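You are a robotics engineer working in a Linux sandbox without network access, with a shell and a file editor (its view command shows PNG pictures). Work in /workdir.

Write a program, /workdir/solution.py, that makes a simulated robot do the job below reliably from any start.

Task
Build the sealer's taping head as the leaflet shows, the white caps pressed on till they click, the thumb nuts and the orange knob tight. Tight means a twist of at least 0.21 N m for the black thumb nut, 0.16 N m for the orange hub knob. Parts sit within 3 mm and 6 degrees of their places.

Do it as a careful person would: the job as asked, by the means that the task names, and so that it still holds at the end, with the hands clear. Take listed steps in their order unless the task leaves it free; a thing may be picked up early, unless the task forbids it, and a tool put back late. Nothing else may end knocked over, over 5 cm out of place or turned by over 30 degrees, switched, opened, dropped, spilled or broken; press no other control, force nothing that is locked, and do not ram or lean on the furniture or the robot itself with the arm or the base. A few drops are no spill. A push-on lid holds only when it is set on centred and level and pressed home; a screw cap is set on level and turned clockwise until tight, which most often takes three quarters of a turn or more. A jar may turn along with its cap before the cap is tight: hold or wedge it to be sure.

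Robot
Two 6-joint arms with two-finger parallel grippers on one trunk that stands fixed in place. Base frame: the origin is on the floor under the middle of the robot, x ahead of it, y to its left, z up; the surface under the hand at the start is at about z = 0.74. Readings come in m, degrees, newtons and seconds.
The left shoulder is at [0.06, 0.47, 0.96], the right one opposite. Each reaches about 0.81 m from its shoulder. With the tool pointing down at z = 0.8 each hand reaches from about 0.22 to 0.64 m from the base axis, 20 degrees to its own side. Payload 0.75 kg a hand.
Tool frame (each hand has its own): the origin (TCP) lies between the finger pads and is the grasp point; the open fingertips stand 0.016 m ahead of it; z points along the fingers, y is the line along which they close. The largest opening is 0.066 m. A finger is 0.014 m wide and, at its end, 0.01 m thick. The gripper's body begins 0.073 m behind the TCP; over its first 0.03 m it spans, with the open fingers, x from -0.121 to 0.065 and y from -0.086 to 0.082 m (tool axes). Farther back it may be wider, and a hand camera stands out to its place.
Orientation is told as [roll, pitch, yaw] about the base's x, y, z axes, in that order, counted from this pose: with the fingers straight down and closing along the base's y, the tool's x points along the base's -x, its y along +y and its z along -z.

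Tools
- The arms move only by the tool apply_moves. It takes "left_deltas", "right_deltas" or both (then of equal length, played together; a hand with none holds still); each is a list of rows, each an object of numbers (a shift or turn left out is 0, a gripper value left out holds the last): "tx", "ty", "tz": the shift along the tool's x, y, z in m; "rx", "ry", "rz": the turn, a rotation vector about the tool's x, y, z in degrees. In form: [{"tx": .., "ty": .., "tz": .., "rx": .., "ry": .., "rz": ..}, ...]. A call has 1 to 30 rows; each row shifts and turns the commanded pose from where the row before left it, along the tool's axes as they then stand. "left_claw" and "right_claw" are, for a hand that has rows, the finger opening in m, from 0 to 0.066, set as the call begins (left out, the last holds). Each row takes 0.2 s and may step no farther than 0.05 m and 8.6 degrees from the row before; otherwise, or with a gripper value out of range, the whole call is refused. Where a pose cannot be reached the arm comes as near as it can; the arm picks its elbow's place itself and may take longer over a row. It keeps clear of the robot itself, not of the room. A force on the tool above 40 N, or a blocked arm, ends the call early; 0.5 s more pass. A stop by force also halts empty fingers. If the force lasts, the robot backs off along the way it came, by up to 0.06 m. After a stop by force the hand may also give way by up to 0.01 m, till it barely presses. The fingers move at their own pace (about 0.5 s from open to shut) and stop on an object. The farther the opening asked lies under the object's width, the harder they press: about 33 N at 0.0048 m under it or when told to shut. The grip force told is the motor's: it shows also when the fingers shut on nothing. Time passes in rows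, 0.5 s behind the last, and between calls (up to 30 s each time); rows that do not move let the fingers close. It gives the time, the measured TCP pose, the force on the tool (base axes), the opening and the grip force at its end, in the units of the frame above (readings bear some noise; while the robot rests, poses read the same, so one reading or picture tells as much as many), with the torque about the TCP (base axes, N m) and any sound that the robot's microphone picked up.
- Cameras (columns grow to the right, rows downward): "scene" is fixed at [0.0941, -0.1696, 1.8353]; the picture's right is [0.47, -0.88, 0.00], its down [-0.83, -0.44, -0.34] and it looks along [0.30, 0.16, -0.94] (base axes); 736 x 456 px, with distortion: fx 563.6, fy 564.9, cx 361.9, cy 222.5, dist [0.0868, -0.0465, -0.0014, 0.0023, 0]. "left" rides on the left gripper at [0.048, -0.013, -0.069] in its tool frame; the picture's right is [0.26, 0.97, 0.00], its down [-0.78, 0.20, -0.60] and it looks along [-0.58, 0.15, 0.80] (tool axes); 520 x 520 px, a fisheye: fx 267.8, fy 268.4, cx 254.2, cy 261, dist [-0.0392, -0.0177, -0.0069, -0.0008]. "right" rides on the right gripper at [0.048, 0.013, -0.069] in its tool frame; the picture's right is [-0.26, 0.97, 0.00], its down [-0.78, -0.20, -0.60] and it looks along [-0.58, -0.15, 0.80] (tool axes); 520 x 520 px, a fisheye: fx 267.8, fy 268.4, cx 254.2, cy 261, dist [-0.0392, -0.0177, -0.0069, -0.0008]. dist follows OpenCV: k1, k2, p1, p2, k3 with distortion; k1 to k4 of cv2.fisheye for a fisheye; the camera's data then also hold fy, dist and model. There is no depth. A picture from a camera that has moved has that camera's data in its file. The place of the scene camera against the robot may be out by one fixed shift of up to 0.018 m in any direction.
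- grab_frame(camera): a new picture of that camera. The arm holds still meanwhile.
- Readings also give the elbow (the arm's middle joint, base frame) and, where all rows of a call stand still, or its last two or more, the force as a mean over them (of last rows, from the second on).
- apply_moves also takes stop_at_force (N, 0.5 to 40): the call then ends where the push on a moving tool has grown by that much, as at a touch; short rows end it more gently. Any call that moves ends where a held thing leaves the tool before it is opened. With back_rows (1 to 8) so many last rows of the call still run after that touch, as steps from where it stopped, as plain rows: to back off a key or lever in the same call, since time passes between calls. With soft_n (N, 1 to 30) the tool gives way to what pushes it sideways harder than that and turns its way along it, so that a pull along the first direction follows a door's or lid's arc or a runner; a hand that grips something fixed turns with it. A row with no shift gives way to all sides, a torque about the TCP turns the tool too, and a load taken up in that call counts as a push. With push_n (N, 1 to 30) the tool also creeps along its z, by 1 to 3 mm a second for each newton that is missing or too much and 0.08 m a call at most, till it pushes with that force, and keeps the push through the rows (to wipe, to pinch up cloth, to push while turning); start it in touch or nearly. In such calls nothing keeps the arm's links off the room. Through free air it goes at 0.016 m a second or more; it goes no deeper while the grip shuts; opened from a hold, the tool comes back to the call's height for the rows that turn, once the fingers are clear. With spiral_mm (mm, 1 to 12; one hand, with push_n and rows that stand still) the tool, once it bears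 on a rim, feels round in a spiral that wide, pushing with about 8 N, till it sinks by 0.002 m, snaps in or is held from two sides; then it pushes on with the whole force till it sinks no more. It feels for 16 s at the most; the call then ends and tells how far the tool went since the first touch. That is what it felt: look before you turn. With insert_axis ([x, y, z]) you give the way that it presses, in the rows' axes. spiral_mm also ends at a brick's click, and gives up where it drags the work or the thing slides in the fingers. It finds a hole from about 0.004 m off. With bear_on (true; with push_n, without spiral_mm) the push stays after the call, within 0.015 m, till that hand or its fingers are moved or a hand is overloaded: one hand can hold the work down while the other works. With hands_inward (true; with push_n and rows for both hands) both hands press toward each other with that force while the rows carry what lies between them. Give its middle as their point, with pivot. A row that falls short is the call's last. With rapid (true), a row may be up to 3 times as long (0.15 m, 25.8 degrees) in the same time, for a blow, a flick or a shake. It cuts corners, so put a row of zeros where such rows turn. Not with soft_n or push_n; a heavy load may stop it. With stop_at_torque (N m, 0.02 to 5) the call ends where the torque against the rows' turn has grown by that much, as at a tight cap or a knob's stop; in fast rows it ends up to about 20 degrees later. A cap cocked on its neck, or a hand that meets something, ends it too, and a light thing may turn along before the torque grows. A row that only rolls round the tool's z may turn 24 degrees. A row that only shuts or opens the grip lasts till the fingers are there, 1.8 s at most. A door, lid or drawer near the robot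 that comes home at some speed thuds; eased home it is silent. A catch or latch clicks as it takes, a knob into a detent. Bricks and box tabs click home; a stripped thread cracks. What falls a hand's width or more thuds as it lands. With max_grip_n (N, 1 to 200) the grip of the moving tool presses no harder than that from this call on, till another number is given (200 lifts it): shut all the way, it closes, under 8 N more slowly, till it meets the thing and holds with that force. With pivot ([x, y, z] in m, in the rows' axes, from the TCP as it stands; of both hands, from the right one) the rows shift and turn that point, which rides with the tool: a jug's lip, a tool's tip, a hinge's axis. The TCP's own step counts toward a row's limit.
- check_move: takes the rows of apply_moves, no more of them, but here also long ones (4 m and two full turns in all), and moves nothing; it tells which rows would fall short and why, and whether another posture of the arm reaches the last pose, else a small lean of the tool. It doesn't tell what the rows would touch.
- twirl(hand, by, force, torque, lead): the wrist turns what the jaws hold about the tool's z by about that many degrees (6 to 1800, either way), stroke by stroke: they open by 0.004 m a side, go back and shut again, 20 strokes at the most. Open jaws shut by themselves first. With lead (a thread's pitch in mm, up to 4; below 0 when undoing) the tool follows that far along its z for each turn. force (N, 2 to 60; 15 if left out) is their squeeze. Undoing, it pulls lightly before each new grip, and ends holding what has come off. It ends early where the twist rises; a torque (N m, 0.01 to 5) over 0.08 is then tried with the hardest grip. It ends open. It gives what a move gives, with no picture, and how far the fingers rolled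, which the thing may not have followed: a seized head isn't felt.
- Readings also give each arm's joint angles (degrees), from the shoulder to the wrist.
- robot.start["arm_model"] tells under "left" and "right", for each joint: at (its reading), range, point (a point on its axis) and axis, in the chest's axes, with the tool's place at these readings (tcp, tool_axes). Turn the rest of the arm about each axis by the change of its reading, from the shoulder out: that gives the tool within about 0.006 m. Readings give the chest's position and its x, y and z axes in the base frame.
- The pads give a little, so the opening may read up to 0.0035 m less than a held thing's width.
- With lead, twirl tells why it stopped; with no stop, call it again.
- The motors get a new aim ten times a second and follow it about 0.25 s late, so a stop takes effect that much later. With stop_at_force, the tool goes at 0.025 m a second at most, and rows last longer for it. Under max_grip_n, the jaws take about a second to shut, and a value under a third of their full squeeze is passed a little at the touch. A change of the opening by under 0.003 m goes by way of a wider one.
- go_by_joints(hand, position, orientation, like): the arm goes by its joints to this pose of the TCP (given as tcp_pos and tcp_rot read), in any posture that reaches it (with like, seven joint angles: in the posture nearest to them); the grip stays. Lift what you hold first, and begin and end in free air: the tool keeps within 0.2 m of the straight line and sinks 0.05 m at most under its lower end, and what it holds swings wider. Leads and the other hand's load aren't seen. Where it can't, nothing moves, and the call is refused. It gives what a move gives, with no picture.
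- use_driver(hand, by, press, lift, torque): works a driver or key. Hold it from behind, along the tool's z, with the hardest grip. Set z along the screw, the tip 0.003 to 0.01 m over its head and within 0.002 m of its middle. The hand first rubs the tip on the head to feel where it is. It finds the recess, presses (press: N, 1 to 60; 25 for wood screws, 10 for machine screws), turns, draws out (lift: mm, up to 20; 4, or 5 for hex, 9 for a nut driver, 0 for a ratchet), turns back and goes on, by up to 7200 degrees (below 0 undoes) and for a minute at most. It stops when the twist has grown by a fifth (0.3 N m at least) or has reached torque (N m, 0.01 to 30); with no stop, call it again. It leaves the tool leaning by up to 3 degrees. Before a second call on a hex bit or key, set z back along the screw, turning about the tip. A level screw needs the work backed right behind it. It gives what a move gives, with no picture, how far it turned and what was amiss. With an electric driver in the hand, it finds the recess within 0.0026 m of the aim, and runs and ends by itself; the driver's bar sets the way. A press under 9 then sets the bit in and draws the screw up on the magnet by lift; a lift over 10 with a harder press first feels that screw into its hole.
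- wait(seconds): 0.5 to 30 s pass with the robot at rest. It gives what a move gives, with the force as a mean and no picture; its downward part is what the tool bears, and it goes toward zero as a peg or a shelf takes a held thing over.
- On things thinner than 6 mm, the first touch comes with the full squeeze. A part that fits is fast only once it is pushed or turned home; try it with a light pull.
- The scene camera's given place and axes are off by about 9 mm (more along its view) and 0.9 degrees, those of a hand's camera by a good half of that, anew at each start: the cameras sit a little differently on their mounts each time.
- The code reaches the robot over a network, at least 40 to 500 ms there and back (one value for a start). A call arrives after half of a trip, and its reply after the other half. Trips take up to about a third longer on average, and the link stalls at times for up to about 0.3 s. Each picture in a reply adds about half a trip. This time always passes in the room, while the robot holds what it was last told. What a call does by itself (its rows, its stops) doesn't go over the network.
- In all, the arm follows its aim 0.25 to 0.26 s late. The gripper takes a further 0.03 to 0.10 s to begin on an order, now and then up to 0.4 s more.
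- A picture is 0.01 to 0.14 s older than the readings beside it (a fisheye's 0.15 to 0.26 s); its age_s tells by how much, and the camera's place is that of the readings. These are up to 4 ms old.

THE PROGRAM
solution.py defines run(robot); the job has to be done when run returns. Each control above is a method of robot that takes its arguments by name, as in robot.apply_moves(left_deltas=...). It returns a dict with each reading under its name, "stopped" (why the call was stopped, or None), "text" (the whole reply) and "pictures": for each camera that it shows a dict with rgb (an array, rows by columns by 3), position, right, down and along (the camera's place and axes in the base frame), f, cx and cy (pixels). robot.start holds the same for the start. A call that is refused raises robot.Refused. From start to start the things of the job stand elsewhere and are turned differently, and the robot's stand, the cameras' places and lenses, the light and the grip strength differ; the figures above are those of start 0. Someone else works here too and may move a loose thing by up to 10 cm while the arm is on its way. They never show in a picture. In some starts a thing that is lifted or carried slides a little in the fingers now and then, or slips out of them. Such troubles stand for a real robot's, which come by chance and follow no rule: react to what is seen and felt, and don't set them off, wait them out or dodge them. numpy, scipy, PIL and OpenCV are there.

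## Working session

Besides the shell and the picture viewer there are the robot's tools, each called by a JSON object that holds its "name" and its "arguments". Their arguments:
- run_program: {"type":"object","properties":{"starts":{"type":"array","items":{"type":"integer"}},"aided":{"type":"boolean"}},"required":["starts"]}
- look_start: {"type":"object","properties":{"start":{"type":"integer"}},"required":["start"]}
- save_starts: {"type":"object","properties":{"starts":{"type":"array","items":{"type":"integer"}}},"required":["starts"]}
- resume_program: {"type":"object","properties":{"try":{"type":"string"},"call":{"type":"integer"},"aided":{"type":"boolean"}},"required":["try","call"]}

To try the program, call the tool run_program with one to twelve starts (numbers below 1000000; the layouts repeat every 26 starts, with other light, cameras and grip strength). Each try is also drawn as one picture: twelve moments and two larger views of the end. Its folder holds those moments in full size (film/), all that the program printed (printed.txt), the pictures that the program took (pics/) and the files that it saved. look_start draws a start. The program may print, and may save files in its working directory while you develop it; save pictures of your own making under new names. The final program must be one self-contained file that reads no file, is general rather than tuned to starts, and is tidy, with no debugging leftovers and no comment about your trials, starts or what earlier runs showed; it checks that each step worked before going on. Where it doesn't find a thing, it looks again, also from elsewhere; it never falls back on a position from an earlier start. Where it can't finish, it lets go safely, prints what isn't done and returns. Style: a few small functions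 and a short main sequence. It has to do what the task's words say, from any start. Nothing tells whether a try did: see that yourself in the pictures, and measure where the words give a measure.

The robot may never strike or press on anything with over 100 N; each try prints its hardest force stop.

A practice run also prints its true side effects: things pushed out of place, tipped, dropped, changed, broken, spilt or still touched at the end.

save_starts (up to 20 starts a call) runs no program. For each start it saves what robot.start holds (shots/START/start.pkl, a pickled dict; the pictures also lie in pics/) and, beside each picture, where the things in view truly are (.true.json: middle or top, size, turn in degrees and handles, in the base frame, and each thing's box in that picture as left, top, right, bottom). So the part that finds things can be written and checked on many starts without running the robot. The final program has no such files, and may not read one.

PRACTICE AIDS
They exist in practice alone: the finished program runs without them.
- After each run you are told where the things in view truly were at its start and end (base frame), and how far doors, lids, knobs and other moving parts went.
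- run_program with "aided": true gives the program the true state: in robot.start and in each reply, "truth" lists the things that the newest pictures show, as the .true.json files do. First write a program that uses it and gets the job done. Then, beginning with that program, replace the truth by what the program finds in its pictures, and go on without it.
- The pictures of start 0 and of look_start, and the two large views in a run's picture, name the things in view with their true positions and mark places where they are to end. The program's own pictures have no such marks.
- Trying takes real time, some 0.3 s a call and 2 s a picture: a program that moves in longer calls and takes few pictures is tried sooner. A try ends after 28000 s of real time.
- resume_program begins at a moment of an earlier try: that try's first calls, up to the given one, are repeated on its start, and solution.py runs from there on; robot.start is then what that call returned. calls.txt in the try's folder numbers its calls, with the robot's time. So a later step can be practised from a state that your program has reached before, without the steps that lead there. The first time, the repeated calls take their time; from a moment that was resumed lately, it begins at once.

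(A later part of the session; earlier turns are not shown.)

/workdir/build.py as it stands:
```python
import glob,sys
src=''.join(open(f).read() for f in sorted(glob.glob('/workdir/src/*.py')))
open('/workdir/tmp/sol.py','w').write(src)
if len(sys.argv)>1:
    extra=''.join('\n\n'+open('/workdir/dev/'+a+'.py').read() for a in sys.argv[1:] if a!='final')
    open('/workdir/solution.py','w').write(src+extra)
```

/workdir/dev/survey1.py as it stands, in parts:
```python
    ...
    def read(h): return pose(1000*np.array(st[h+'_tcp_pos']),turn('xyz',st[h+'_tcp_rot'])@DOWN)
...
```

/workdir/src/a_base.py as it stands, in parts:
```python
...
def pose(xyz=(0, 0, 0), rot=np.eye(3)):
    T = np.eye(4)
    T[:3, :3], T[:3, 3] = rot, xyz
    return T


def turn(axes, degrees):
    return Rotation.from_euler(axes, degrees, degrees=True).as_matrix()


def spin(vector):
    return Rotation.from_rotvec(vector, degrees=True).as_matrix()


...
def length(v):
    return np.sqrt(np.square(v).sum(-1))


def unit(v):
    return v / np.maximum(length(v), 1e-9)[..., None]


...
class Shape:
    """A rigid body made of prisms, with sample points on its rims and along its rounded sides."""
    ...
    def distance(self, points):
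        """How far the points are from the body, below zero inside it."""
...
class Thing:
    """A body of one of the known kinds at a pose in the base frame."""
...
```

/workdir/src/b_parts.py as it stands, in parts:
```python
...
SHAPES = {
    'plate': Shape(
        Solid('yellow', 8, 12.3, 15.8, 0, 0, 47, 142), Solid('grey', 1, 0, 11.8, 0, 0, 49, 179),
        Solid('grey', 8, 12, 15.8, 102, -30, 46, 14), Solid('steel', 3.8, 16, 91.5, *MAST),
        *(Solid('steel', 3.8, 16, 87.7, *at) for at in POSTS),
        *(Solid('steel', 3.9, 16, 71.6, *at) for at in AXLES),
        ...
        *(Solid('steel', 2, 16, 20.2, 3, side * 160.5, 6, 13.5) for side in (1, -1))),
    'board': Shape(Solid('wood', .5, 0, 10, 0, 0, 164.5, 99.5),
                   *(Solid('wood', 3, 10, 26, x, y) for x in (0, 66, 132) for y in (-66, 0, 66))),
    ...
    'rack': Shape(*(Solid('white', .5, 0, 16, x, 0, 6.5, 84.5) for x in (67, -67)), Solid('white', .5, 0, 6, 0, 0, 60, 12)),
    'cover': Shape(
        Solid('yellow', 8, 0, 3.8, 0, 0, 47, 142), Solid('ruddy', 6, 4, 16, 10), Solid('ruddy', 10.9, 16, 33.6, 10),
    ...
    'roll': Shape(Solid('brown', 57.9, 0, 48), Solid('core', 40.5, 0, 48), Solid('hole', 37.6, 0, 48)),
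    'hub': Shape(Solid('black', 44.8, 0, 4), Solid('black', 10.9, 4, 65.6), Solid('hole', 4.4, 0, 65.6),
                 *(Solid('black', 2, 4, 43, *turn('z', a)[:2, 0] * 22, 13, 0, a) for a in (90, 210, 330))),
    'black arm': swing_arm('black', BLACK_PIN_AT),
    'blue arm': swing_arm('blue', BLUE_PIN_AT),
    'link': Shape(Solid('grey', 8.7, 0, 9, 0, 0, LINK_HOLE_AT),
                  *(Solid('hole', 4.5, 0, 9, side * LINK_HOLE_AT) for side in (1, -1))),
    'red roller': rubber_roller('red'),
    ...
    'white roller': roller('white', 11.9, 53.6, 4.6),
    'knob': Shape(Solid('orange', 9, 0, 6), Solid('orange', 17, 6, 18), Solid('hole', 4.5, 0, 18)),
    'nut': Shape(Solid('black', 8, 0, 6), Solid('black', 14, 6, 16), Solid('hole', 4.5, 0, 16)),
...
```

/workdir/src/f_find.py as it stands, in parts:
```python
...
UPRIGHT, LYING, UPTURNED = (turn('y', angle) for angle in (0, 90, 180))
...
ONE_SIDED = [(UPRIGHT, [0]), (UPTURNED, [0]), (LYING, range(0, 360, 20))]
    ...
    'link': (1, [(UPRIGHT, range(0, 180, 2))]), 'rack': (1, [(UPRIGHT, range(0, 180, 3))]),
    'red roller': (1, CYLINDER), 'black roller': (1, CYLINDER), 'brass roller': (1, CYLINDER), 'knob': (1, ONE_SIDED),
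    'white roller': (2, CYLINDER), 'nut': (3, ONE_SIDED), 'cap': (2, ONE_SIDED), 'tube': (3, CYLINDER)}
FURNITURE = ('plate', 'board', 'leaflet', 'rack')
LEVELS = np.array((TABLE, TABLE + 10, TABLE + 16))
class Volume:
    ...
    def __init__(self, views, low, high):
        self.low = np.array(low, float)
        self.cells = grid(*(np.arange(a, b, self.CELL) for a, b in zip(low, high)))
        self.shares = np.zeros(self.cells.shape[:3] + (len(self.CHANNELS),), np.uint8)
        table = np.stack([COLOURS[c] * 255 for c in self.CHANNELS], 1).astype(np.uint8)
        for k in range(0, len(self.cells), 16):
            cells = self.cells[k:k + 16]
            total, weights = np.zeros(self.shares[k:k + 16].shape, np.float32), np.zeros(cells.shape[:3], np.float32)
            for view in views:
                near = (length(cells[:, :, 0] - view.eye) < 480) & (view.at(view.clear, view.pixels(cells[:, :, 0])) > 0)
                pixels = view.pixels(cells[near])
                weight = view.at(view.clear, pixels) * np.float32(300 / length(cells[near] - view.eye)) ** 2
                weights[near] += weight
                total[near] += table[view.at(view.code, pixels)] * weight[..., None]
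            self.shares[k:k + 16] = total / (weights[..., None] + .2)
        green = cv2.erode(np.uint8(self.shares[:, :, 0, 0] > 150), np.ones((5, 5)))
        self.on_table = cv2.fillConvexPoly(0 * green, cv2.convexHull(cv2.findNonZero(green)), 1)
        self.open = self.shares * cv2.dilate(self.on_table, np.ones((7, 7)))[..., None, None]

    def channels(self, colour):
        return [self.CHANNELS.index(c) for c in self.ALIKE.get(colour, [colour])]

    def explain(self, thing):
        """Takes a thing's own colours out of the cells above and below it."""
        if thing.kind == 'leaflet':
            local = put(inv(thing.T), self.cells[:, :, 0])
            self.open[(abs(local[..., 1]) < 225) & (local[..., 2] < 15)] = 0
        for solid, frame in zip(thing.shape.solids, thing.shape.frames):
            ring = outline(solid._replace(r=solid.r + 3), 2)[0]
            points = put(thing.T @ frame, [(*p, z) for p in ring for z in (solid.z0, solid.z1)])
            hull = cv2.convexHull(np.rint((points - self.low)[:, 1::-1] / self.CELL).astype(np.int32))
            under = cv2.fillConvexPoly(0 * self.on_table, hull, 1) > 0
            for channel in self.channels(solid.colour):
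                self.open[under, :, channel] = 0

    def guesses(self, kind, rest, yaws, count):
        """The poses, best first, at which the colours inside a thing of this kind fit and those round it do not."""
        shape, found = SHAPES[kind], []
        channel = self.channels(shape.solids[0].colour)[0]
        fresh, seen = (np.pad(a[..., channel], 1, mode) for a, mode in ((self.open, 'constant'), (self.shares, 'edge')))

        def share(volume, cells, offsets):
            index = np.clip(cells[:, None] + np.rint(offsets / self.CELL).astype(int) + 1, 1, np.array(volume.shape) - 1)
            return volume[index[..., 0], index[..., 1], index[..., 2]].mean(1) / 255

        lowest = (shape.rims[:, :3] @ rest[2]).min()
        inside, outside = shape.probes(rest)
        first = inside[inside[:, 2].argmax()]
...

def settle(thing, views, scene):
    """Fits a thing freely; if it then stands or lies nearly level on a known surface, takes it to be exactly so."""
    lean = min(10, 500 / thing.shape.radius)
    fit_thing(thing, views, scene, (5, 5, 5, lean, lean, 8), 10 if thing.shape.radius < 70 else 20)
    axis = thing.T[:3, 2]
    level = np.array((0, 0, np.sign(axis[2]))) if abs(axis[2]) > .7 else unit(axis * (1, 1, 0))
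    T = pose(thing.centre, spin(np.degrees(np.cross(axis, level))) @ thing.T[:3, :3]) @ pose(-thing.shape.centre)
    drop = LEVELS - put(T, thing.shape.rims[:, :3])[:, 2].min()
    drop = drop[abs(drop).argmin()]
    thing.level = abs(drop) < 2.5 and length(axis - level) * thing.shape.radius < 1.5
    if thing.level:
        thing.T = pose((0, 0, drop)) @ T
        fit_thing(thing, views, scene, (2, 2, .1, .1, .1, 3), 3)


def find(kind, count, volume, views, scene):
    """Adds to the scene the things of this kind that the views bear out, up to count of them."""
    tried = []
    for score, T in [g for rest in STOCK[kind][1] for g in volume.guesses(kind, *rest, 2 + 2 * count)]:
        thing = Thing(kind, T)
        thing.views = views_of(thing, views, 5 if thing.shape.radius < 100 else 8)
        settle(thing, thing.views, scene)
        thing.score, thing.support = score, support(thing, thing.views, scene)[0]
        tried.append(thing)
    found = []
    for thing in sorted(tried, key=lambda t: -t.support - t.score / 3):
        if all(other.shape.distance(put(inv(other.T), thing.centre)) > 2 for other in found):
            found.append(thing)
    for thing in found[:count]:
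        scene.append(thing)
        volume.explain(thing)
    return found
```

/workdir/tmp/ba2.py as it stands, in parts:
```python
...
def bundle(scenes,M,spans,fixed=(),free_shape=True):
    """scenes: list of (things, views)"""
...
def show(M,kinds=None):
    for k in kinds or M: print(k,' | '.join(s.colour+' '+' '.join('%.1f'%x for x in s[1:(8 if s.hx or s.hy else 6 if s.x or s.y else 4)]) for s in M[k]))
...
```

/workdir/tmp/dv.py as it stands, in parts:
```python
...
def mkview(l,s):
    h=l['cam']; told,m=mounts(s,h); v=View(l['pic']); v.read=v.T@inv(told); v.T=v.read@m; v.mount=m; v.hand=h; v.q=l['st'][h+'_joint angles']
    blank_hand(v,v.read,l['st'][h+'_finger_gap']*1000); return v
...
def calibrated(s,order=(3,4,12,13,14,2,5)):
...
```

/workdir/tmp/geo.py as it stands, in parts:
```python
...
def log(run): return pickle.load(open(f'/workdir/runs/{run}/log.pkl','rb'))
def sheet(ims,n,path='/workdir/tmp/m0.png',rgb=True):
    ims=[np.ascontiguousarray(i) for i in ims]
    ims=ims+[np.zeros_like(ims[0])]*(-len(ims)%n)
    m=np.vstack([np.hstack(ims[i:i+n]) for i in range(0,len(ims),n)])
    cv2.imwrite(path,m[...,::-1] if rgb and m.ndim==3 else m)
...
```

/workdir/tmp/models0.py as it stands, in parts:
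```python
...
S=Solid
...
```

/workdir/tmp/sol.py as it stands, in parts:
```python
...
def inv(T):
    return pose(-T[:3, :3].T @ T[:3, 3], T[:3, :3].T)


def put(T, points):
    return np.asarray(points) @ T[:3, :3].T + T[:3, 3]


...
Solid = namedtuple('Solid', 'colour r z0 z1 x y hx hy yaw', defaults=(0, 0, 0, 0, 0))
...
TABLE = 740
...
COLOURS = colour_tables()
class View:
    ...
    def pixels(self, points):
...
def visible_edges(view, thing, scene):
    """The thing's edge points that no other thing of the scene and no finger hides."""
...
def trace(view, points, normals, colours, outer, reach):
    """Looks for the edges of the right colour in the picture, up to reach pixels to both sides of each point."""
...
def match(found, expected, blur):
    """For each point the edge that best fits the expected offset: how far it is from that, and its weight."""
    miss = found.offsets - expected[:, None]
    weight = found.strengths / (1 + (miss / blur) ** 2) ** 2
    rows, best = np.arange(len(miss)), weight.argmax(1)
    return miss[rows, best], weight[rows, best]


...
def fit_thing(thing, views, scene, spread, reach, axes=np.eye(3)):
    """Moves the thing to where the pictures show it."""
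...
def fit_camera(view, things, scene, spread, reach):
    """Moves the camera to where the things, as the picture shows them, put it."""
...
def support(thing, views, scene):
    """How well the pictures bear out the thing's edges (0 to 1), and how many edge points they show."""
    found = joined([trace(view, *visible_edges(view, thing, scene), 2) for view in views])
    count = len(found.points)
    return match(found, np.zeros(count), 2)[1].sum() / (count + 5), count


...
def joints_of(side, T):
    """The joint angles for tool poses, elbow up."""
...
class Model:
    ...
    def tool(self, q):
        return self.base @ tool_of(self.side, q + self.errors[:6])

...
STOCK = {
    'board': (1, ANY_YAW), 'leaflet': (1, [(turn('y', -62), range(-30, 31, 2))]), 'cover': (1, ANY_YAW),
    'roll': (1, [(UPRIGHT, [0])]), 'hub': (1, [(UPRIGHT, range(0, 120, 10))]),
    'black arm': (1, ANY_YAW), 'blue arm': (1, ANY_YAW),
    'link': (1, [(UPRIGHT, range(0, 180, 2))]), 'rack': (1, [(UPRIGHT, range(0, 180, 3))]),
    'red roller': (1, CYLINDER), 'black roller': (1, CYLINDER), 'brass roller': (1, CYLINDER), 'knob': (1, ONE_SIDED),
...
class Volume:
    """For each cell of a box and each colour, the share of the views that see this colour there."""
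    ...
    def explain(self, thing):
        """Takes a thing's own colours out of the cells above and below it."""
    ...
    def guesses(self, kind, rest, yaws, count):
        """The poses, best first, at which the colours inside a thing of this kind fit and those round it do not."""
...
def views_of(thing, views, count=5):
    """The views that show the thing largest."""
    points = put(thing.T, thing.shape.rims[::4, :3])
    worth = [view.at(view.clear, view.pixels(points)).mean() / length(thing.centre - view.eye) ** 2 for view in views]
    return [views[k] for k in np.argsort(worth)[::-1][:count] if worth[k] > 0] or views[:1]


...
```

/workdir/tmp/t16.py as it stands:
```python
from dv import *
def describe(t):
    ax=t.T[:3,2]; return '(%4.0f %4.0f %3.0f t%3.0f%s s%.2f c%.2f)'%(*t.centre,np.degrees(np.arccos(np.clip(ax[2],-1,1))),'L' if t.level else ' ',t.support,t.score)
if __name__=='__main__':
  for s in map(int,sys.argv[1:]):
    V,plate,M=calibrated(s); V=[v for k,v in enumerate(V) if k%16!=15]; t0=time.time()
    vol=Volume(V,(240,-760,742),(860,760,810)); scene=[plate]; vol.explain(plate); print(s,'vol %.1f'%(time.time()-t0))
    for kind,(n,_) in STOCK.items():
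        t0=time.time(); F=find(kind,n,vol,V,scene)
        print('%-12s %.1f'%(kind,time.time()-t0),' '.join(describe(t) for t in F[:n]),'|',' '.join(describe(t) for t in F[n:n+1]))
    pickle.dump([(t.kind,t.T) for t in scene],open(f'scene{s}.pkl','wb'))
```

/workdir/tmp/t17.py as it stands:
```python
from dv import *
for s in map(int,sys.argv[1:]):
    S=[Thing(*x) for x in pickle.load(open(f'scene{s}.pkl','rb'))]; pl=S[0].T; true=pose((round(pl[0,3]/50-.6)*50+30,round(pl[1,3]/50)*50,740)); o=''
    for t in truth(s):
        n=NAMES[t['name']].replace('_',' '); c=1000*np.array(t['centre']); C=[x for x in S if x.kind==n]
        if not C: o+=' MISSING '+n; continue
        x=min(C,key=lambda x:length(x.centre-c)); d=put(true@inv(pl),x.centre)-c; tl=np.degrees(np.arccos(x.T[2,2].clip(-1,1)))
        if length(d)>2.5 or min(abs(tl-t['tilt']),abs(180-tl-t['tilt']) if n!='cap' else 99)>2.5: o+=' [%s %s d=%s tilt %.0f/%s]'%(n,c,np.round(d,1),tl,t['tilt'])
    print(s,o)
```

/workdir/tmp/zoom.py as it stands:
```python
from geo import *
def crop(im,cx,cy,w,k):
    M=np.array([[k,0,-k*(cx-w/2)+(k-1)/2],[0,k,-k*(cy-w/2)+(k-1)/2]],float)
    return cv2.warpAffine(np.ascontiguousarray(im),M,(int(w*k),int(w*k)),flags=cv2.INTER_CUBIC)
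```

```bash
cd /workdir/tmp; rm m0.png; cat >> dv.py <<'E'
def scene_of(s): return [Thing(*x) for x in pickle.load(open(f'/workdir/tmp/scene{s}.pkl','rb'))]
def zoomed(v,t,scene=None,w=None,size=240,gamma=.7):
    u=v.pixels(t.centre); w=w or 2.8*t.shape.radius*268/length(t.centre-v.eye); k=size/w
    im=crop((255*(v.rgb.clip(0,255)/255)**gamma).astype(np.uint8),u[0],u[1],w,k); im=cv2.resize(im,(size,size))
    if scene is not None:
        f=trace(v,*visible_edges(v,t,scene),2)
        if len(f.points):
            for p,wi in zip(v.pixels(f.points),match(f,np.zeros(len(f.points)),2)[1]): cv2.circle(im,tuple(np.rint(((p-u+w/2)*k+(k-1)/2)*16).astype(int)),14,(0,255,255) if wi>.25 else (255,0,255),-1,cv2.LINE_AA,4)
    return im[::-1,::-1]
E
python3 - <<'E'
from dv import *
V=[mkview(l,6) for l in log('007_start6')]; _,plate,M=calibrated(6); S=scene_of(6)
for v in V: v.T=M[v.hand].tool(joints_of(v.hand,v.read))@M[v.hand].mount
ims=[]
for t in S:
    if t.kind in('nut','knob','cap','hub'):
        W=views_of(t,V,4)
        if t.kind=='cap' and any(t is not x and x.kind=='cap' for x in S[:S.index(t)]): continue
        ims+=[zoomed(v,t) for v in W]
for s,k in((24,'knob'),(13,'knob'),(16,'nut'),(20,'cap')):
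    V,_,_=calibrated(s); t=[x for x in scene_of(s) if x.kind==k][-1 if k=='nut' else 0]; ims+=[zoomed(v,t) for v in views_of(t,V,2)]
sheet(ims,8)
E
```

```text
(no output)
```

View /workdir/tmp/m0.png

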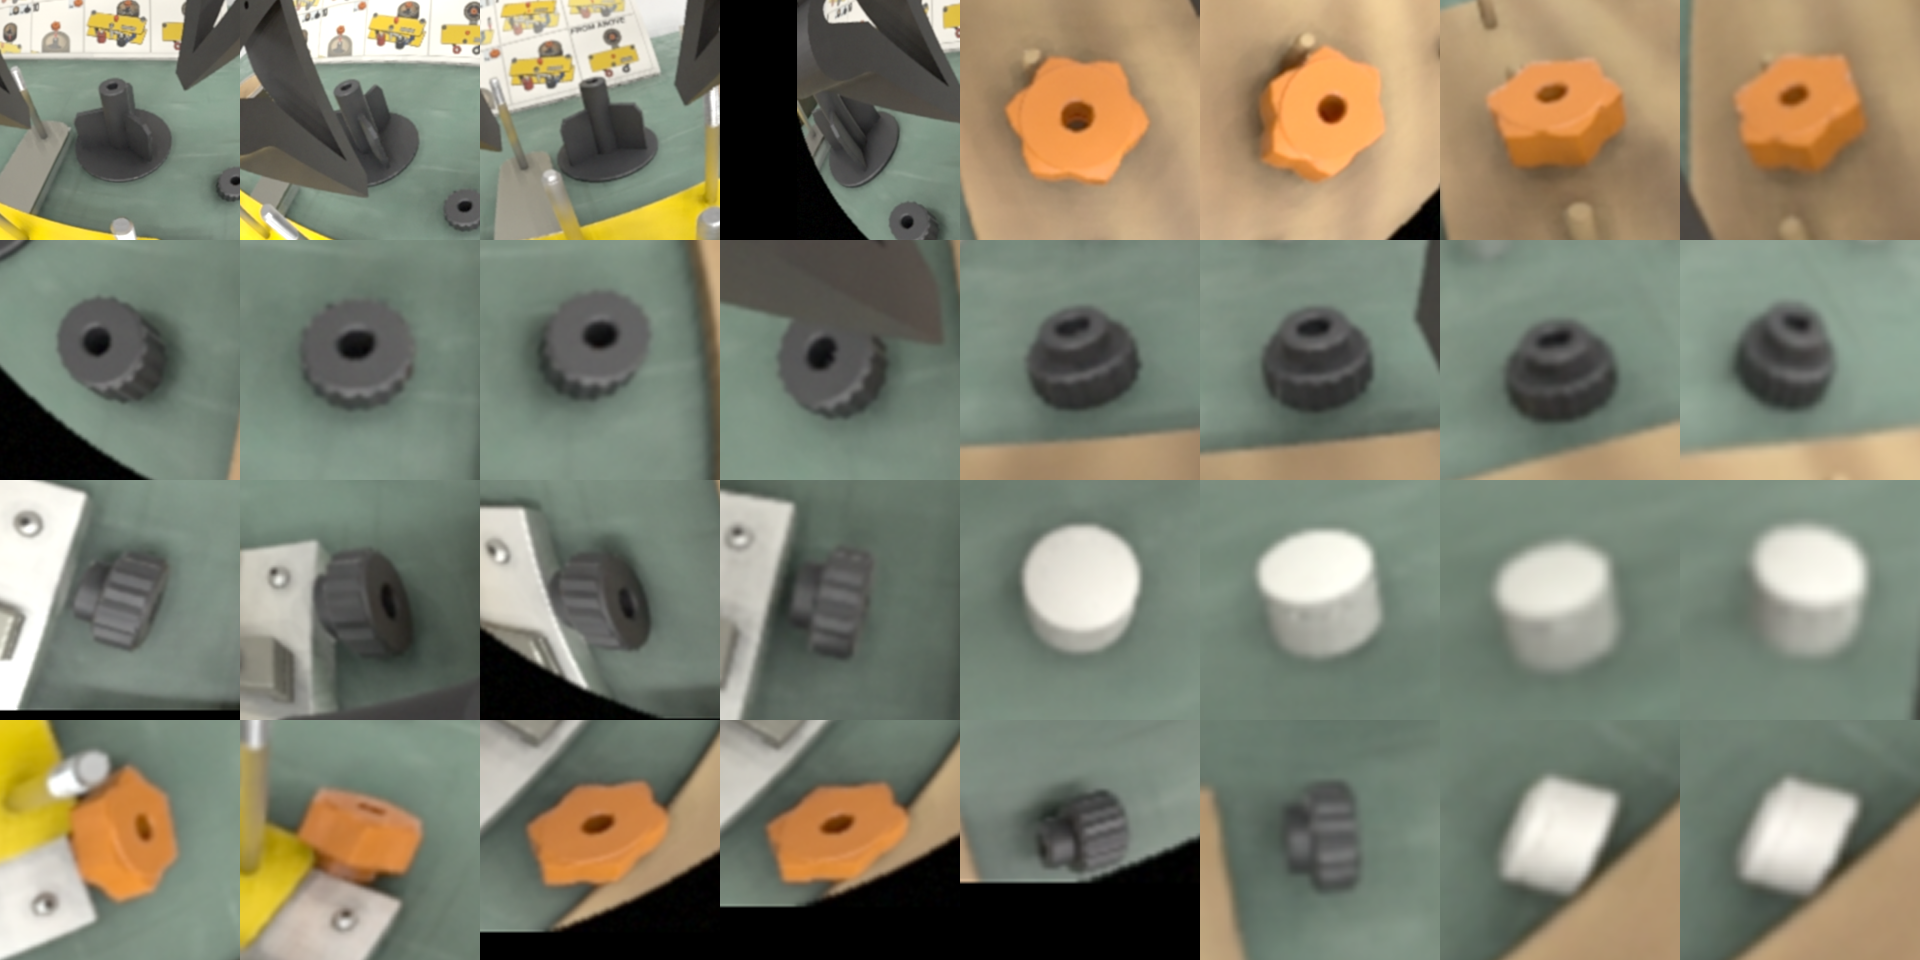

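```bash
cd /workdir; python3 - <<'E'
s=open('src/b_parts.py').read()
s=s.replace("""Shape(Solid('orange', 9, 0, 6), Solid('orange', 17, 6, 18), Solid('hole', 4.5, 0, 18)),""","""Shape(Solid('orange', 17, 7, 19), Solid('orange', 9, 0, 7), Solid('hole', 4.5, 0, 19),
                  *(Solid('orange', 1, 7, 19, *turn('z', a)[:2, 0] * 12, 5.5, 5.5, a + 45) for a in range(0, 360, 60))),""")
open('src/b_parts.py','w').write(s)
s=open('src/f_find.py').read()
s=s.replace("'knob': (1, ONE_SIDED),","\n    'knob': (1, [(UPRIGHT, range(0, 60, 10)), (UPTURNED, range(0, 60, 10)), (LYING, range(0, 360, 20))]),")
s=s.replace('''            self.shares[k:k + 16] = total / (weights[..., None] + .2)
''','''            self.shares[k:k + 16] = total / (weights[..., None] + .2)
            self.unseen[k:k + 16] = 255 * .2 / (weights + .2)
''').replace('''        table = np.stack([COLOURS[c] * 255''','''        self.unseen = np.zeros(self.cells.shape[:3], np.uint8)
        table = np.stack([COLOURS[c] * 255''')
s=s.replace("fresh, seen = (np.pad(a[..., channel], 1, mode) for a, mode in ((self.open, 'constant'), (self.shares, 'edge')))","fresh, seen = np.pad(self.open[..., channel], 1), np.pad(self.shares[..., channel] + self.unseen, 1, 'maximum')")
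s=s.replace('''            for channel in self.channels(solid.colour):
                self.open[under, :, channel] = 0''','''            haze = points[:, 2].max() + (20 if 'grey' in self.ALIKE.get(solid.colour, '') else 200)
            for channel in self.channels(solid.colour):
                self.open[under, :int((haze - self.low[2]) / self.CELL), channel] = 0''')
s=s.replace("np.pad(self.shares[..., channel] + self.unseen, 1, 'maximum')","np.pad(self.shares[..., channel] + self.unseen, 1, 'edge')")
open('src/f_find.py','w').write(s)
E
python3 build.py; cd tmp; cat > t18.py <<'E'
from ba2 import *
M0={k:list(sh.solids) for k,sh in SHAPES.items()}; scenes=[]
for s in (6,5,16,19,24):
    V,plate,M=calibrated(s); V=V[1:8]+V[11:15]+V[17:24]+V[26:31]; S=scene_of(s)
    if s==6:
        W=[mkview(l,6) for l in log('007_start6')]
        for v in W: v.T=M[v.hand].tool(joints_of(v.hand,v.read))@M[v.hand].mount; fit_camera(v,S,S,(3,3,3,1,1,1),10)
        V+=W
    for t in S:
        if t.kind in('knob','hub'):
            T0=t.T.copy(); best=[]
            for a in range(0,60 if t.kind=='knob' else 120,10):
                t.T=T0@pose(rot=turn('z',a)); W=views_of(t,V); fit_thing(t,W,S,(1,1,1,1,1,8),5); best.append((support(t,W,S)[0],a,t.T))
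            t.T=max(best)[2]
        c=t.T[2,2]; lev=abs(c)>.985 and t.kind!='cover'
        t.sig=(3,3,3,5,5,10)
        if lev:
            z=put(t.T,t.shape.rims[:,:3])[:,2].min(); z=LEVELS[abs(LEVELS-z-1).argmin()]
            t.T=pose(t.centre,spin(np.degrees(np.cross(t.T[:3,2],(0,0,np.sign(c)))))@t.T[:3,:3])@pose(-t.shape.centre)
            if c>0: t.T[2,3]=z if t.kind!='link' else 756; t.sig=(3,3,.05,.03,.03,10)
    scenes.append((S,V))
bundle(scenes,M0,(5,3,3,2,2))
show(M0,['board','rack','link','nut','knob','cap','hub','leaflet','tube'])
E
python3 t18.py
```

```text
plate 0.44/0.36 board 0.32/0.35 leaflet 0.46/0.27 rack 0.47/0.28 cover 0.58/0.27 roll 0.47/0.32 hub 0.36/0.32 black arm 0.41/0.37 blue arm 0.47/0.34 link 0.37/0.43 red roller 0.69/0.26 black roller 0.59/0.28 brass roller 0.57/0.31 white roller 0.60/0.25 knob 0.41/0.38 nut 0.44/0.36 cap 0.51/0.25 tube 0.41/0.38
board wood 0.7 0.0 8.9 -0.0 0.0 163.4 98.6 | wood 2.4 8.9 27.2 -0.4 -66.0 | wood 2.9 9.8 26.3 | wood 2.3 8.4 27.1 -0.4 66.1 | wood 2.4 8.5 27.0 65.9 -65.9 | wood 2.5 8.5 27.1 65.8 0.0 | wood 2.3 8.5 27.0 65.9 66.0 | wood 2.9 8.7 26.9 132.3 -66.0 | wood 2.5 8.8 27.2 131.3 -0.0 | wood 3.2 9.2 26.9 132.2 66.2
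rack white 1.1 0.0 14.5 65.3 -0.0 5.9 84.0 | white 1.1 0.0 14.7 -65.0 0.0 5.9 84.2 | white 0.1 0.0 4.0 -0.0 0.0 60.0 11.6
link grey 8.9 0.0 8.4 -0.0 0.0 103.0 -0.0 | hole 4.0 0.0 8.0 103.3 -0.0 | hole 4.2 0.0 8.2 -103.2 0.0
nut black 8.9 -0.0 6.8 | black 13.6 6.5 15.3 | hole 4.1 -0.0 15.9
knob orange 16.9 7.1 19.0 | orange 9.4 -0.0 7.0 | hole 4.3 0.0 18.9 | orange 6.2 8.0 17.9 8.7 0.0 3.3 3.0 | orange 5.8 7.3 18.1 4.5 7.8 3.4 3.4 | orange 6.0 7.1 18.1 -4.4 7.6 3.2 3.2 | orange 6.0 6.9 17.9 -8.5 0.0 3.2 3.1 | orange 4.9 6.7 18.0 -4.5 -8.1 3.8 3.5 | orange 5.5 7.1 18.2 4.7 -7.7 3.5 3.3
cap white 8.9 0.0 11.4 | hole 3.8 0.0 8.0
hub black 44.9 -0.0 2.9 | black 10.9 2.8 64.5 | hole 4.3 0.0 64.9 | black 2.1 3.9 44.7 -0.0 22.0 13.0 0.0 | black 2.1 3.9 44.5 -18.9 -11.1 12.9 0.0 | black 2.0 3.4 44.7 19.2 -11.1 13.1 0.0
leaflet white 0.9 0.0 0.5 0.0 -0.0 149.3 209.1
tube steel 7.9 -0.0 58.8 | hole 4.4 -0.0 58.9
```

```bash
cd /workdir; python3 - <<'E'
s=open('src/b_parts.py').read()
a=s.index("    'board': Shape("); b=s.index("    'cover': Shape(")
s=s[:a]+"""    'board': Shape(Solid('wood', .5, 0, 9.5, 0, 0, 164, 99),
                   *(Solid('wood', 2.6, 9.5, 27.5, x, y) for x in (0, 66, 132) for y in (-66, 0, 66))),
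    'leaflet': Shape(Solid('white', .5, 0, 1, 0, 0, 149.5, 209.5)),
    'rack': Shape(*(Solid('white', 1, 0, 15.3, x, 0, 6, 84) for x in (65, -65)), Solid('white', .5, 0, 4, 0, 0, 60, 11.3)),
"""+s[b:]
a=s.index("    'knob': Shape("); b=s.index("    'tube': ")
s=s[:a]+"""    'knob': Shape(Solid('orange', 17, 7, 19), Solid('orange', 9.4, 0, 7), Solid('hole', 4.3, 0, 19),
                  *(Solid('orange', 6, 7, 18.2, *turn('z', a)[:2, 0] * 13.4) for a in range(0, 360, 60))),
    'nut': Shape(Solid('black', 13.6, 6.5, 15.7), Solid('black', 8.9, 0, 6.5), Solid('hole', 4.2, 0, 15.7)),
    'cap': Shape(Solid('white', 8.9, 0, 12.1), Solid('hole', 3.6, 0, 8)),
"""+s[b:]
s=s.replace("Solid('black', 44.8, 0, 4), Solid('black', 10.9, 4, 65.6), Solid('hole', 4.4, 0, 65.6)","Solid('black', 44.9, 0, 3.6), Solid('black', 10.9, 3.6, 65.4), Solid('hole', 4.4, 0, 65.4)").replace("Solid('black', 2, 4, 43,","Solid('black', 2, 3.6, 45.2,")
s=s.replace("Solid('grey', 8.7, 0, 9,","Solid('grey', 8.9, 0, 8.8,").replace("Solid('hole', 4.5, 0, 9, side","Solid('hole', 4.2, 0, 8.8, side")
open('src/b_parts.py','w').write(s)
s=open('src/f_find.py').read()
a=s.index("def settle("); b=s.index("def find(")
s=s[:a]+'''def settle(thing, views, scene):
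    """Fits a thing freely, and takes it to rest level on a known surface if that fits the views about as well."""
    lean = min(10, 500 / thing.shape.radius)
    fit_thing(thing, views, scene, (5, 5, 5, lean, lean, 8), 10 if thing.shape.radius < 70 else 20)
    free, thing.support, thing.level = thing.T, support(thing, views, scene)[0], False
    axis = free[:3, 2]
    level = np.array((0, 0, np.sign(axis[2]))) if abs(axis[2]) > .7 else unit(axis * (1, 1, 0))
    T = pose(thing.centre, spin(np.degrees(np.cross(axis, level))) @ free[:3, :3]) @ pose(-thing.shape.centre)
    drop = LEVELS - put(T, thing.shape.rims[:, :3])[:, 2].min()
    if abs(drop).min() < 4 and axis @ level > .96 and thing.support > .15:
        thing.T = pose((0, 0, drop[abs(drop).argmin()])) @ T
        fit_thing(thing, views, scene, (2, 2, .5, .1, .1, 3), 3)
        flat = support(thing, views, scene)[0]
        thing.level = flat > .88 * thing.support
        thing.T, thing.support = (thing.T, flat) if thing.level else (free, thing.support)


'''+s[b:]
s=s.replace("thing.score, thing.support = score, support(thing, thing.views, scene)[0]","thing.score = score")
open('src/f_find.py','w').write(s)
E
python3 build.py; cd tmp; sed -i 's/(860,760,810)/(840,760,818)/' t16.py; (python3 t16.py 5 6 13 14 16 17 > a.txt 2>&1 & python3 t16.py 18 19 20 21 22 24 > b.txt 2>&1; wait); python3 t17.py 5 6 13 14 16 17 18 19 20 21 22 24; grep -E "^(tube|white|cap|[0-9])" a.txt b.txt -h | cut -c1-150
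```

```text
5 
6 
13 
14 
16  [tube [ 387. -206.  758.] d=[ 0.6 -6.7  0.3] tilt 90/92]
17  [tube [ 387. -210.  782.] d=[  -1.1 -173.    -2.2] tilt 0/0]
18 
19 
20 
21 
22 
24 
5 vol 2.7
white roller 0.7 ( 626 -432 777 t  0L s0.66 c0.61) ( 325 -170 767 t  0L s0.67 c0.54) | ( 439  346 752 t 90L s0.23 c0.36)
cap          1.1 ( 367 -248 747 t180L s0.50 c0.73) ( 314   12 746 t  0L s0.45 c0.77) | ( 314   11 756 t 15  s0.42 c0.54)
tube         1.0 ( 399 -459 780 t  0L s0.50 c0.77) ( 516 -568 770 t  0L s0.44 c0.80) ( 319 -418 780 t  0L s0.48 c0.68) | ( 427  314 752 t 90  s0.36 c0
6 vol 2.6
white roller 0.7 ( 775 -345 767 t  0L s0.71 c0.57) ( 447 -517 767 t  0L s0.68 c0.59) | 
cap          1.0 ( 599 -504 746 t  0L s0.53 c0.80) ( 382 -491 746 t  0L s0.47 c0.77) | ( 492 -425 756 t  0L s0.16 c0.38)
tube         1.1 ( 489 -424 779 t  0L s0.48 c0.78) ( 487 -330 780 t  0L s0.43 c0.83) ( 787 -277 770 t  0L s0.41 c0.71) | ( 769  174 758 t 90L s0.21 c0
13 vol 2.8
white roller 0.8 ( 370 -433 777 t  0L s0.57 c0.55) ( 579 -511 752 t 90L s0.51 c0.70) | ( 578 -530 772 t  4  s0.18 c0.38)
cap          1.1 ( 485 -372 756 t  0L s0.53 c0.83) ( 311  -75 746 t  0L s0.49 c0.76) | ( 311  -75 756 t180L s0.27 c0.51)
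tube         1.1 ( 727 -388 770 t  0L s0.46 c0.82) ( 422 -354 780 t  0L s0.45 c0.84) ( 284 -410 770 t  0L s0.48 c0.65) | ( 679  -20 774 t 14  s0.11 c0
14 vol 2.8
white roller 0.8 ( 626 -280 767 t  0L s0.70 c0.63) ( 355 -203 767 t  0L s0.63 c0.54) | ( 624 -372 748 t 88  s0.29 c0.46)
cap          1.0 ( 302 -109 746 t  0L s0.52 c0.74) ( 278 -208 746 t  0L s0.43 c0.76) | ( 278 -208 757 t180L s0.29 c0.75)
tube         1.0 ( 601 -156 770 t  0L s0.49 c0.85) ( 625 -376 748 t 90L s0.49 c0.80) ( 289 -465 770 t  0L s0.47 c0.77) | ( 594  367 764 t 90L s0.27 c0
16 vol 2.6
white roller 0.6 ( 276 -259 777 t  0L s0.56 c0.57) ( 264 -314 777 t  0L s0.56 c0.50) | ( 382 -216 761 t 90L s0.14 c0.34)
cap          1.1 ( 504 -287 756 t  0L s0.52 c0.82) ( 260  -45 746 t  0L s0.47 c0.74) | ( 387 -226 758 t 90L s0.34 c0.79)
tube         0.9 ( 462 -117 770 t  0L s0.53 c0.90) ( 551 -184 770 t  0L s0.49 c0.84) ( 387 -213 758 t 90L s0.30 c0.44) | ( 835 -375 773 t  8  s0.08 c0
17 vol 2.7
white roller 0.9 ( 528 -211 752 t 90L s0.60 c0.63) ( 502 -246 752 t 90L s0.60 c0.62) | ( 497 -239 773 t 12  s0.20 c0.34)
cap          0.8 ( 435 -553 746 t  0L s0.46 c0.76) ( 408 -433 756 t  0L s0.44 c0.81) | 
tube         0.9 ( 386 -382 780 t  0L s0.46 c0.84) ( 755 -431 770 t  0L s0.39 c0.84) ( 590 -705 745 t 90  s0.19 c0.29) | ( 644 -704 748 t 90L s0.17 c0
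18 vol 2.6
white roller 1.0 ( 540 -242 752 t 90L s0.65 c0.73) ( 664 -166 767 t  0L s0.58 c0.49) | ( 680 -172 752 t 90L s0.18 c0.43)
cap          0.9 ( 530 -529 746 t  0L s0.56 c0.78) ( 507 -321 756 t  0L s0.52 c0.83) | ( 285 -281 766 t  6  s0.18 c0.44)
tube         1.0 ( 673 -207 770 t  0L s0.45 c0.61) ( 286 -277 770 t  0L s0.43 c0.62) ( 664 -118 770 t  0L s0.43 c0.54) | ( 639 -188 780 t  0L s0.15 c0
19 vol 2.9
white roller 0.7 ( 643 -534 767 t  0L s0.69 c0.60) ( 355 -112 767 t  0L s0.59 c0.54) | ( 326 -509 751 t 90L s0.26 c0.46)
cap          1.1 ( 636 -359 756 t  0L s0.55 c0.81) ( 355 -253 746 t  0L s0.48 c0.70) | ( 466 -530 746 t  0L s0.24 c0.64)
tube         1.0 ( 584 -515 770 t  0L s0.43 c0.80) ( 330 -508 748 t 90L s0.38 c0.76) ( 468 -507 747 t 90L s0.32 c0.73) | ( 451 -537 753 t 83  s0.15 c0
20 vol 3.2
white roller 0.9 ( 299 -190 752 t 90L s0.58 c0.72) ( 259 -448 767 t  0L s0.48 c0.53) | ( 309 -451 767 t  0L s0.14 c0.24)
cap          0.9 ( 450 -215 749 t 90L s0.48 c0.79) ( 253 -185 746 t  0L s0.38 c0.79) | ( 253 -186 757 t180L s0.25 c0.75)
tube         0.9 ( 482 -166 770 t  0L s0.51 c0.84) ( 742 -305 770 t  0L s0.41 c0.85) ( 305 -452 770 t  0L s0.43 c0.69) | ( 832  408 770 t 19  s0.12 c0
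21 vol 2.7
white roller 0.7 ( 638 -538 767 t  0L s0.74 c0.61) ( 553 -510 752 t 90L s0.55 c0.70) | ( 652 -536 759 t108  s0.23 c0.40)
cap          1.0 ( 515 -362 756 t  0L s0.57 c0.82) ( 319 -244 746 t  0L s0.46 c0.73) | ( 349  315 753 t 14  s0.32 c0.59)
tube         0.9 ( 358 -121 770 t  0L s0.54 c0.85) ( 342 -516 770 t  0L s0.44 c0.77) ( 705 -234 770 t  0L s0.42 c0.78) | ( 480  300 748 t 90L s0.38 c0
22 vol 2.6
white roller 0.6 ( 415 -445 767 t  0L s0.68 c0.57) ( 345 -256 777 t  0L s0.61 c0.54) | ( 344 -272 767 t107  s0.14 c0.38)
cap          0.9 ( 418 -211 756 t  0L s0.60 c0.86) ( 286 -209 746 t  0L s0.43 c0.71) | ( 286 -210 757 t180L s0.27 c0.67)
tube         0.9 ( 639 -223 780 t  0L s0.48 c0.78) ( 318 -458 770 t  0L s0.47 c0.73) ( 763 -425 770 t  0L s0.41 c0.83) | ( 359  688 746 t108  s0.35 c0
24 vol 2.8
white roller 0.7 ( 480 -358 777 t  0L s0.67 c0.59) ( 379 -530 767 t  0L s0.64 c0.56) | ( 495 -358 762 t 90L s0.16 c0.30)
cap          0.9 ( 606 -473 756 t  0L s0.58 c0.84) ( 370 -225 746 t  0L s0.41 c0.64) | ( 370 -225 757 t  0L s0.35 c0.46)
tube         0.9 ( 629 -392 780 t  0L s0.51 c0.86) ( 466 -293 780 t  0L s0.48 c0.82) ( 334 -226 770 t  0L s0.47 c0.84) | ( 653 -706 744 t 89  s0.20 c0
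```

```bash
cd /workdir/tmp; rm m0.png; python3 - <<'E'
from dv import *
ims=[]
for s,T in((17,pose((386.6,-209.4,752))),(16,pose((387,-206,758),turn('x',90))@pose((0,0,-30)))):
    V,plate,M=calibrated(s); S=scene_of(s); t=Thing('tube',T); S=[x for x in S if x.kind!='tube']
    W=views_of(t,V,6); settle(t,W,S); print(t.centre,t.support,t.level); ims+=[zoomed(v,t,S,size=300) for v in W]
    vol=Volume(V,(330,-270,742),(450,-150,818)); [vol.explain(x) for x in S]
    for rest in STOCK['tube'][1]: print([(round(sc,2),put(T,t.shape.centre)) for sc,T in vol.guesses('tube',*rest,3)])
    if s==17: print(vol.open[16:23,17:24,23,9], vol.shares[16:23,17:24,23,9])
sheet(ims,6)
E
```

```text
[ 386.52 -209.34  781.44] 0.506577665439591 True
[(np.float64(0.53), array([ 385.38, -209.74,  779.2 ])), (np.float64(0.42), array([ 379.38, -230.74,  770.2 ])), (np.float64(0.37), array([ 379.38, -230.74,  785.2 ]))]
[(np.float64(0.28), array([ 307.2 , -236.54,  748.12])), (np.float64(0.21), array([ 304.2 , -218.54,  748.12])), (np.float64(0.2), array([ 316.39, -243.09,  757.12]))]
[[ 70  65  86  59  82  60  66]
 [169 172 251 251 251 152  96]
 [182 251 251 251 251 251  65]
 [206 251 251 251 251 251  52]
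 [124 247 251 251 250 250   3]
 [ 68  98 208 242 238  33   0]
 [ 69  69  70  70  46   0   0]] [[ 70  65  86  59  82  60  66]
 [169 172 251 251 251 152  96]
 [182 251 251 251 251 251  65]
 [206 251 251 251 251 251  52]
 [124 247 251 251 250 250   3]
 [ 68  98 208 242 238  33   0]
 [ 69  69  70  70  46   0   0]]
[ 386.93 -205.98  758.33] 0.41984876082632727 True
[(np.float64(0.35), array([ 358.38, -200.74,  785.2 ])), (np.float64(0.32), array([ 340.38, -194.74,  779.2 ])), (np.float64(0.28), array([ 394.38, -197.74,  785.2 ]))]
[(np.float64(0.25), array([ 392.  , -226.17,  757.12])), (np.float64(0.22), array([ 380.66, -228.25,  763.12])), (np.float64(0.22), array([ 399.93, -219.71,  748.12]))]
```

View /workdir/tmp/m0.png

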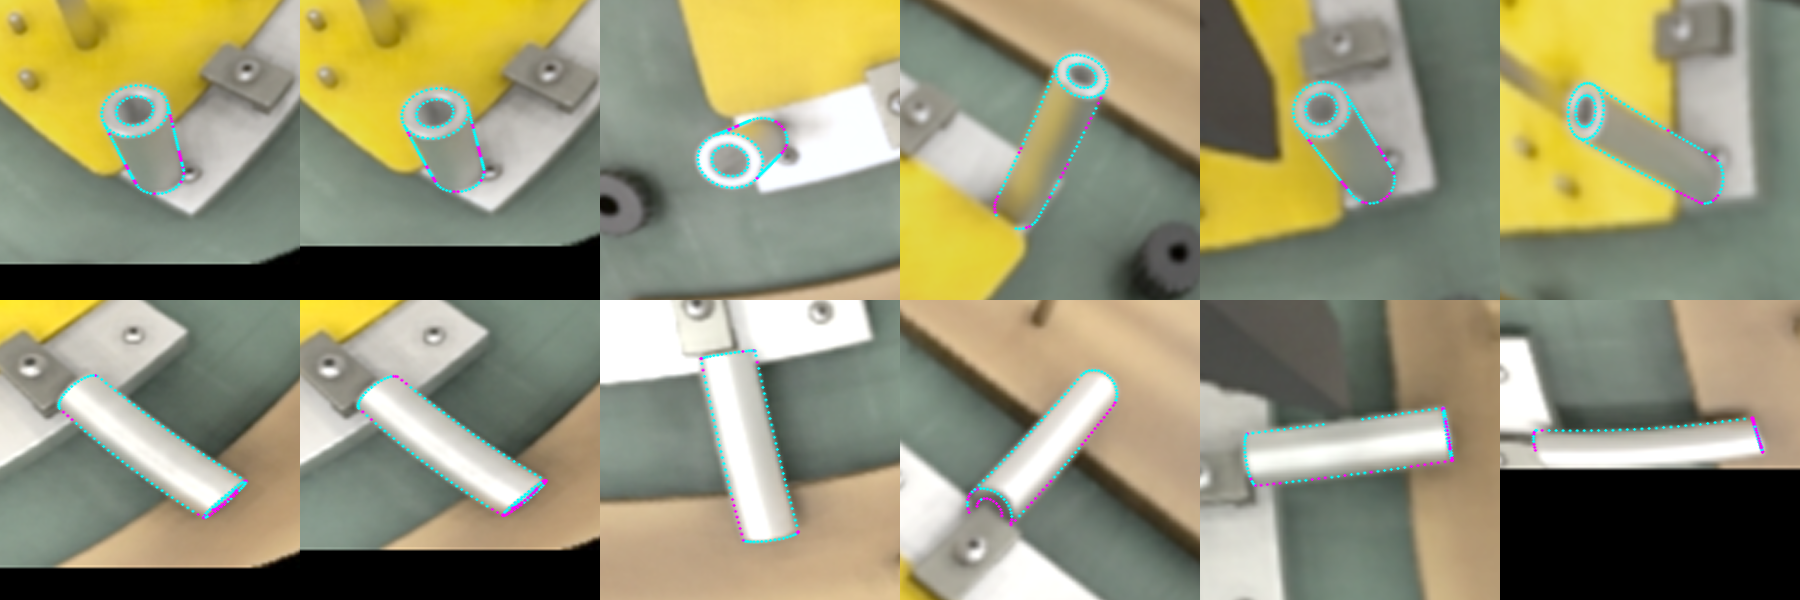

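```bash
cd /workdir; python3 - <<'E'
s=open('src/f_find.py').read()
a=s.index("def find(")
s=s[:a]+'''def intrudes(thing, others, depth=3):
    """Whether the thing reaches into one of the others, pegs aside."""
    points = np.vstack([put(thing.T, thing.shape.centre + k * (thing.shape.rims[::6, :3] - thing.shape.centre)) for k in (.5, .9)])
    return any(np.mean(other.shape.distance(put(inv(other.T), points)) < -depth) > .03 for other in others)


def find(kind, count, volume, views, scene):
    """The things of this kind, up to count of them, that the views bear out."""
    lists, tried, found = [volume.guesses(kind, *rest, 8 * count) for rest in STOCK[kind][1]], [], []
    for rank in range(8 * count):
        for _, T in [guesses[rank] for guesses in lists if rank < len(guesses)]:
            tried.append(Thing(kind, T))
            seen_in = views_of(tried[-1], views, 5 if SHAPES[kind].radius < 100 else 8)
            settle(tried[-1], seen_in, scene)
            for shift in (-7, 7) if .2 < tried[-1].support < .4 and abs(T[2, 2]) < .3 else ():
                tried.append(Thing(kind, tried[-1].T @ pose((0, 0, shift if shift < 0 else 2 * shift))))
                settle(tried[-1], seen_in, scene)
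        found = []
        for thing in sorted(tried, key=lambda t: -t.support):
            if thing.support > .25 and len(found) < count and volume.holds(thing) and not intrudes(thing, scene + found):
                found.append(thing)
        if rank >= count and sum(thing.support > (.3 if kind in FURNITURE else .4) for thing in found) == count:
            break
    return found


def take_stock(views, scene):
    """Adds to the scene all that it lacks and the views show."""
    volume = Volume(views, (200, -790, TABLE + 2), (840, 790, TABLE + 80))
    for thing in scene:
        volume.explain(thing)
    for kind, (count, _) in STOCK.items():
        count -= sum(thing.kind == kind for thing in scene)
        for thing in find(kind, count, volume, views, scene) if count else ():
            scene.append(thing)
            volume.explain(thing)
'''
s=s.replace('''    def channels(self''','''    def holds(self, thing):
        """Whether the thing is over the table."""
        cell = np.clip((thing.centre - self.low)[:2] / self.CELL, 0, np.array(self.on_table.shape) - 1).astype(int)
        return thing.kind == 'leaflet' or self.on_table[tuple(cell)]

    def channels(self''')
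s=s.replace("""        self.on_table = cv2.fillConvexPoly(0 * green, cv2.convexHull(cv2.findNonZero(green)), 1)
        self.open = self.shares * cv2.dilate(self.on_table, np.ones((7, 7)))[..., None, None]""","""        self.on_table = cv2.dilate(cv2.fillConvexPoly(0 * green, cv2.convexHull(cv2.findNonZero(green)), 1), np.ones((3, 3)))
        self.open = self.shares * cv2.dilate(self.on_table, np.ones((9, 9)))[..., None, None]""")
open('src/f_find.py','w').write(s)
E
python3 build.py; cd tmp; cat > t16.py <<'E'
from dv import *
def describe(t):
    ax=t.T[:3,2]; return '%s(%.0f %.0f %.0f t%.0f%s s%.2f)'%(t.kind,*t.centre,np.degrees(np.arccos(np.clip(ax[2],-1,1))),'L' if t.level else '',t.support)
if __name__=='__main__':
  for s in map(int,sys.argv[1:]):
    V,plate,M=calibrated(s); V=[v for k,v in enumerate(V) if k%16!=15]; t0=time.time()
    scene=[plate]; take_stock(V,scene)
    print(s,len(scene),'%.1fs'%(time.time()-t0),' '.join(describe(t) for t in scene[1:] if t.support<.39 or (not t.level and t.kind!='leaflet')))
    pickle.dump([(t.kind,t.T) for t in scene],open(f'scene{s}.pkl','wb'))
E
(python3 t16.py 5 6 13 14 16 17 > a.txt 2>&1 & python3 t16.py 18 19 20 21 22 24 > b.txt 2>&1; wait); python3 t17.py 5 6 13 14 16 17 18 19 20 21 22 24 | grep '\['; cat a.txt b.txt
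```

```text
14  [tube [ 289. -465.  770.] d=[336.4  88.6 -21.9] tilt 90/0]
17  [tube [ 387. -210.  782.] d=[  -1.1 -173.    -2.2] tilt 0/0]
18  [tube [ 285. -278.  770.] d=[386.6  71.2  -0.3] tilt 0/0]
5 23 17.4s board(481 -376 754 t0L s0.32) hub(541 -189 773 t0L s0.38)
6 24 20.0s black roller(440 -218 769 t108 s0.50) nut(701 -284 743 t10 s0.51) nut(502 -195 754 t90L s0.31)
13 24 20.4s board(481 -375 754 t0L s0.33) cover(528 435 770 t12 s0.61) hub(578 -172 773 t0L s0.36) knob(407 -263 753 t22 s0.52) nut(722 -254 753 t178 s0.39)
14 23 23.9s board(430 -325 754 t0L s0.38) cover(601 473 773 t8 s0.62) hub(505 -126 773 t0L s0.38)
16 24 20.2s board(421 -322 753 t0L s0.35) cover(404 497 770 t7 s0.56) hub(555 -92 773 t0L s0.38) nut(563 -449 753 t90L s0.37)
17 23 19.7s board(480 -375 753 t0L s0.32) cover(623 426 771 t8 s0.58) link(532 283 761 t0L s0.39)
18 23 17.9s board(481 -375 754 t0L s0.35) hub(571 -165 772 t0L s0.36)
19 24 20.0s board(479 -375 754 t0L s0.32) tube(330 -508 748 t90L s0.38) tube(468 -507 747 t90L s0.32)
20 24 21.1s board(431 -326 754 t0L s0.37) hub(572 -143 773 t0L s0.38) cap(253 -185 746 t0L s0.38)
21 23 18.0s board(479 -376 754 t0L s0.36) hub(543 -163 773 t0L s0.38)
22 24 19.8s board(481 -275 754 t0L s0.36) cover(351 539 770 t10 s0.53) link(385 353 761 t0L s0.38) black roller(444 -150 770 t13 s0.68) knob(471 -302 760 t0L s0.34)
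24 24 18.0s board(481 -375 754 t0L s0.34) cover(441 423 772 t7 s0.56) black arm(361 63 772 t0L s0.35) red roller(663 -453 771 t16 s0.70) knob(493 -207 755 t38 s0.44) nut(590 -264 750 t11 s0.48)
```

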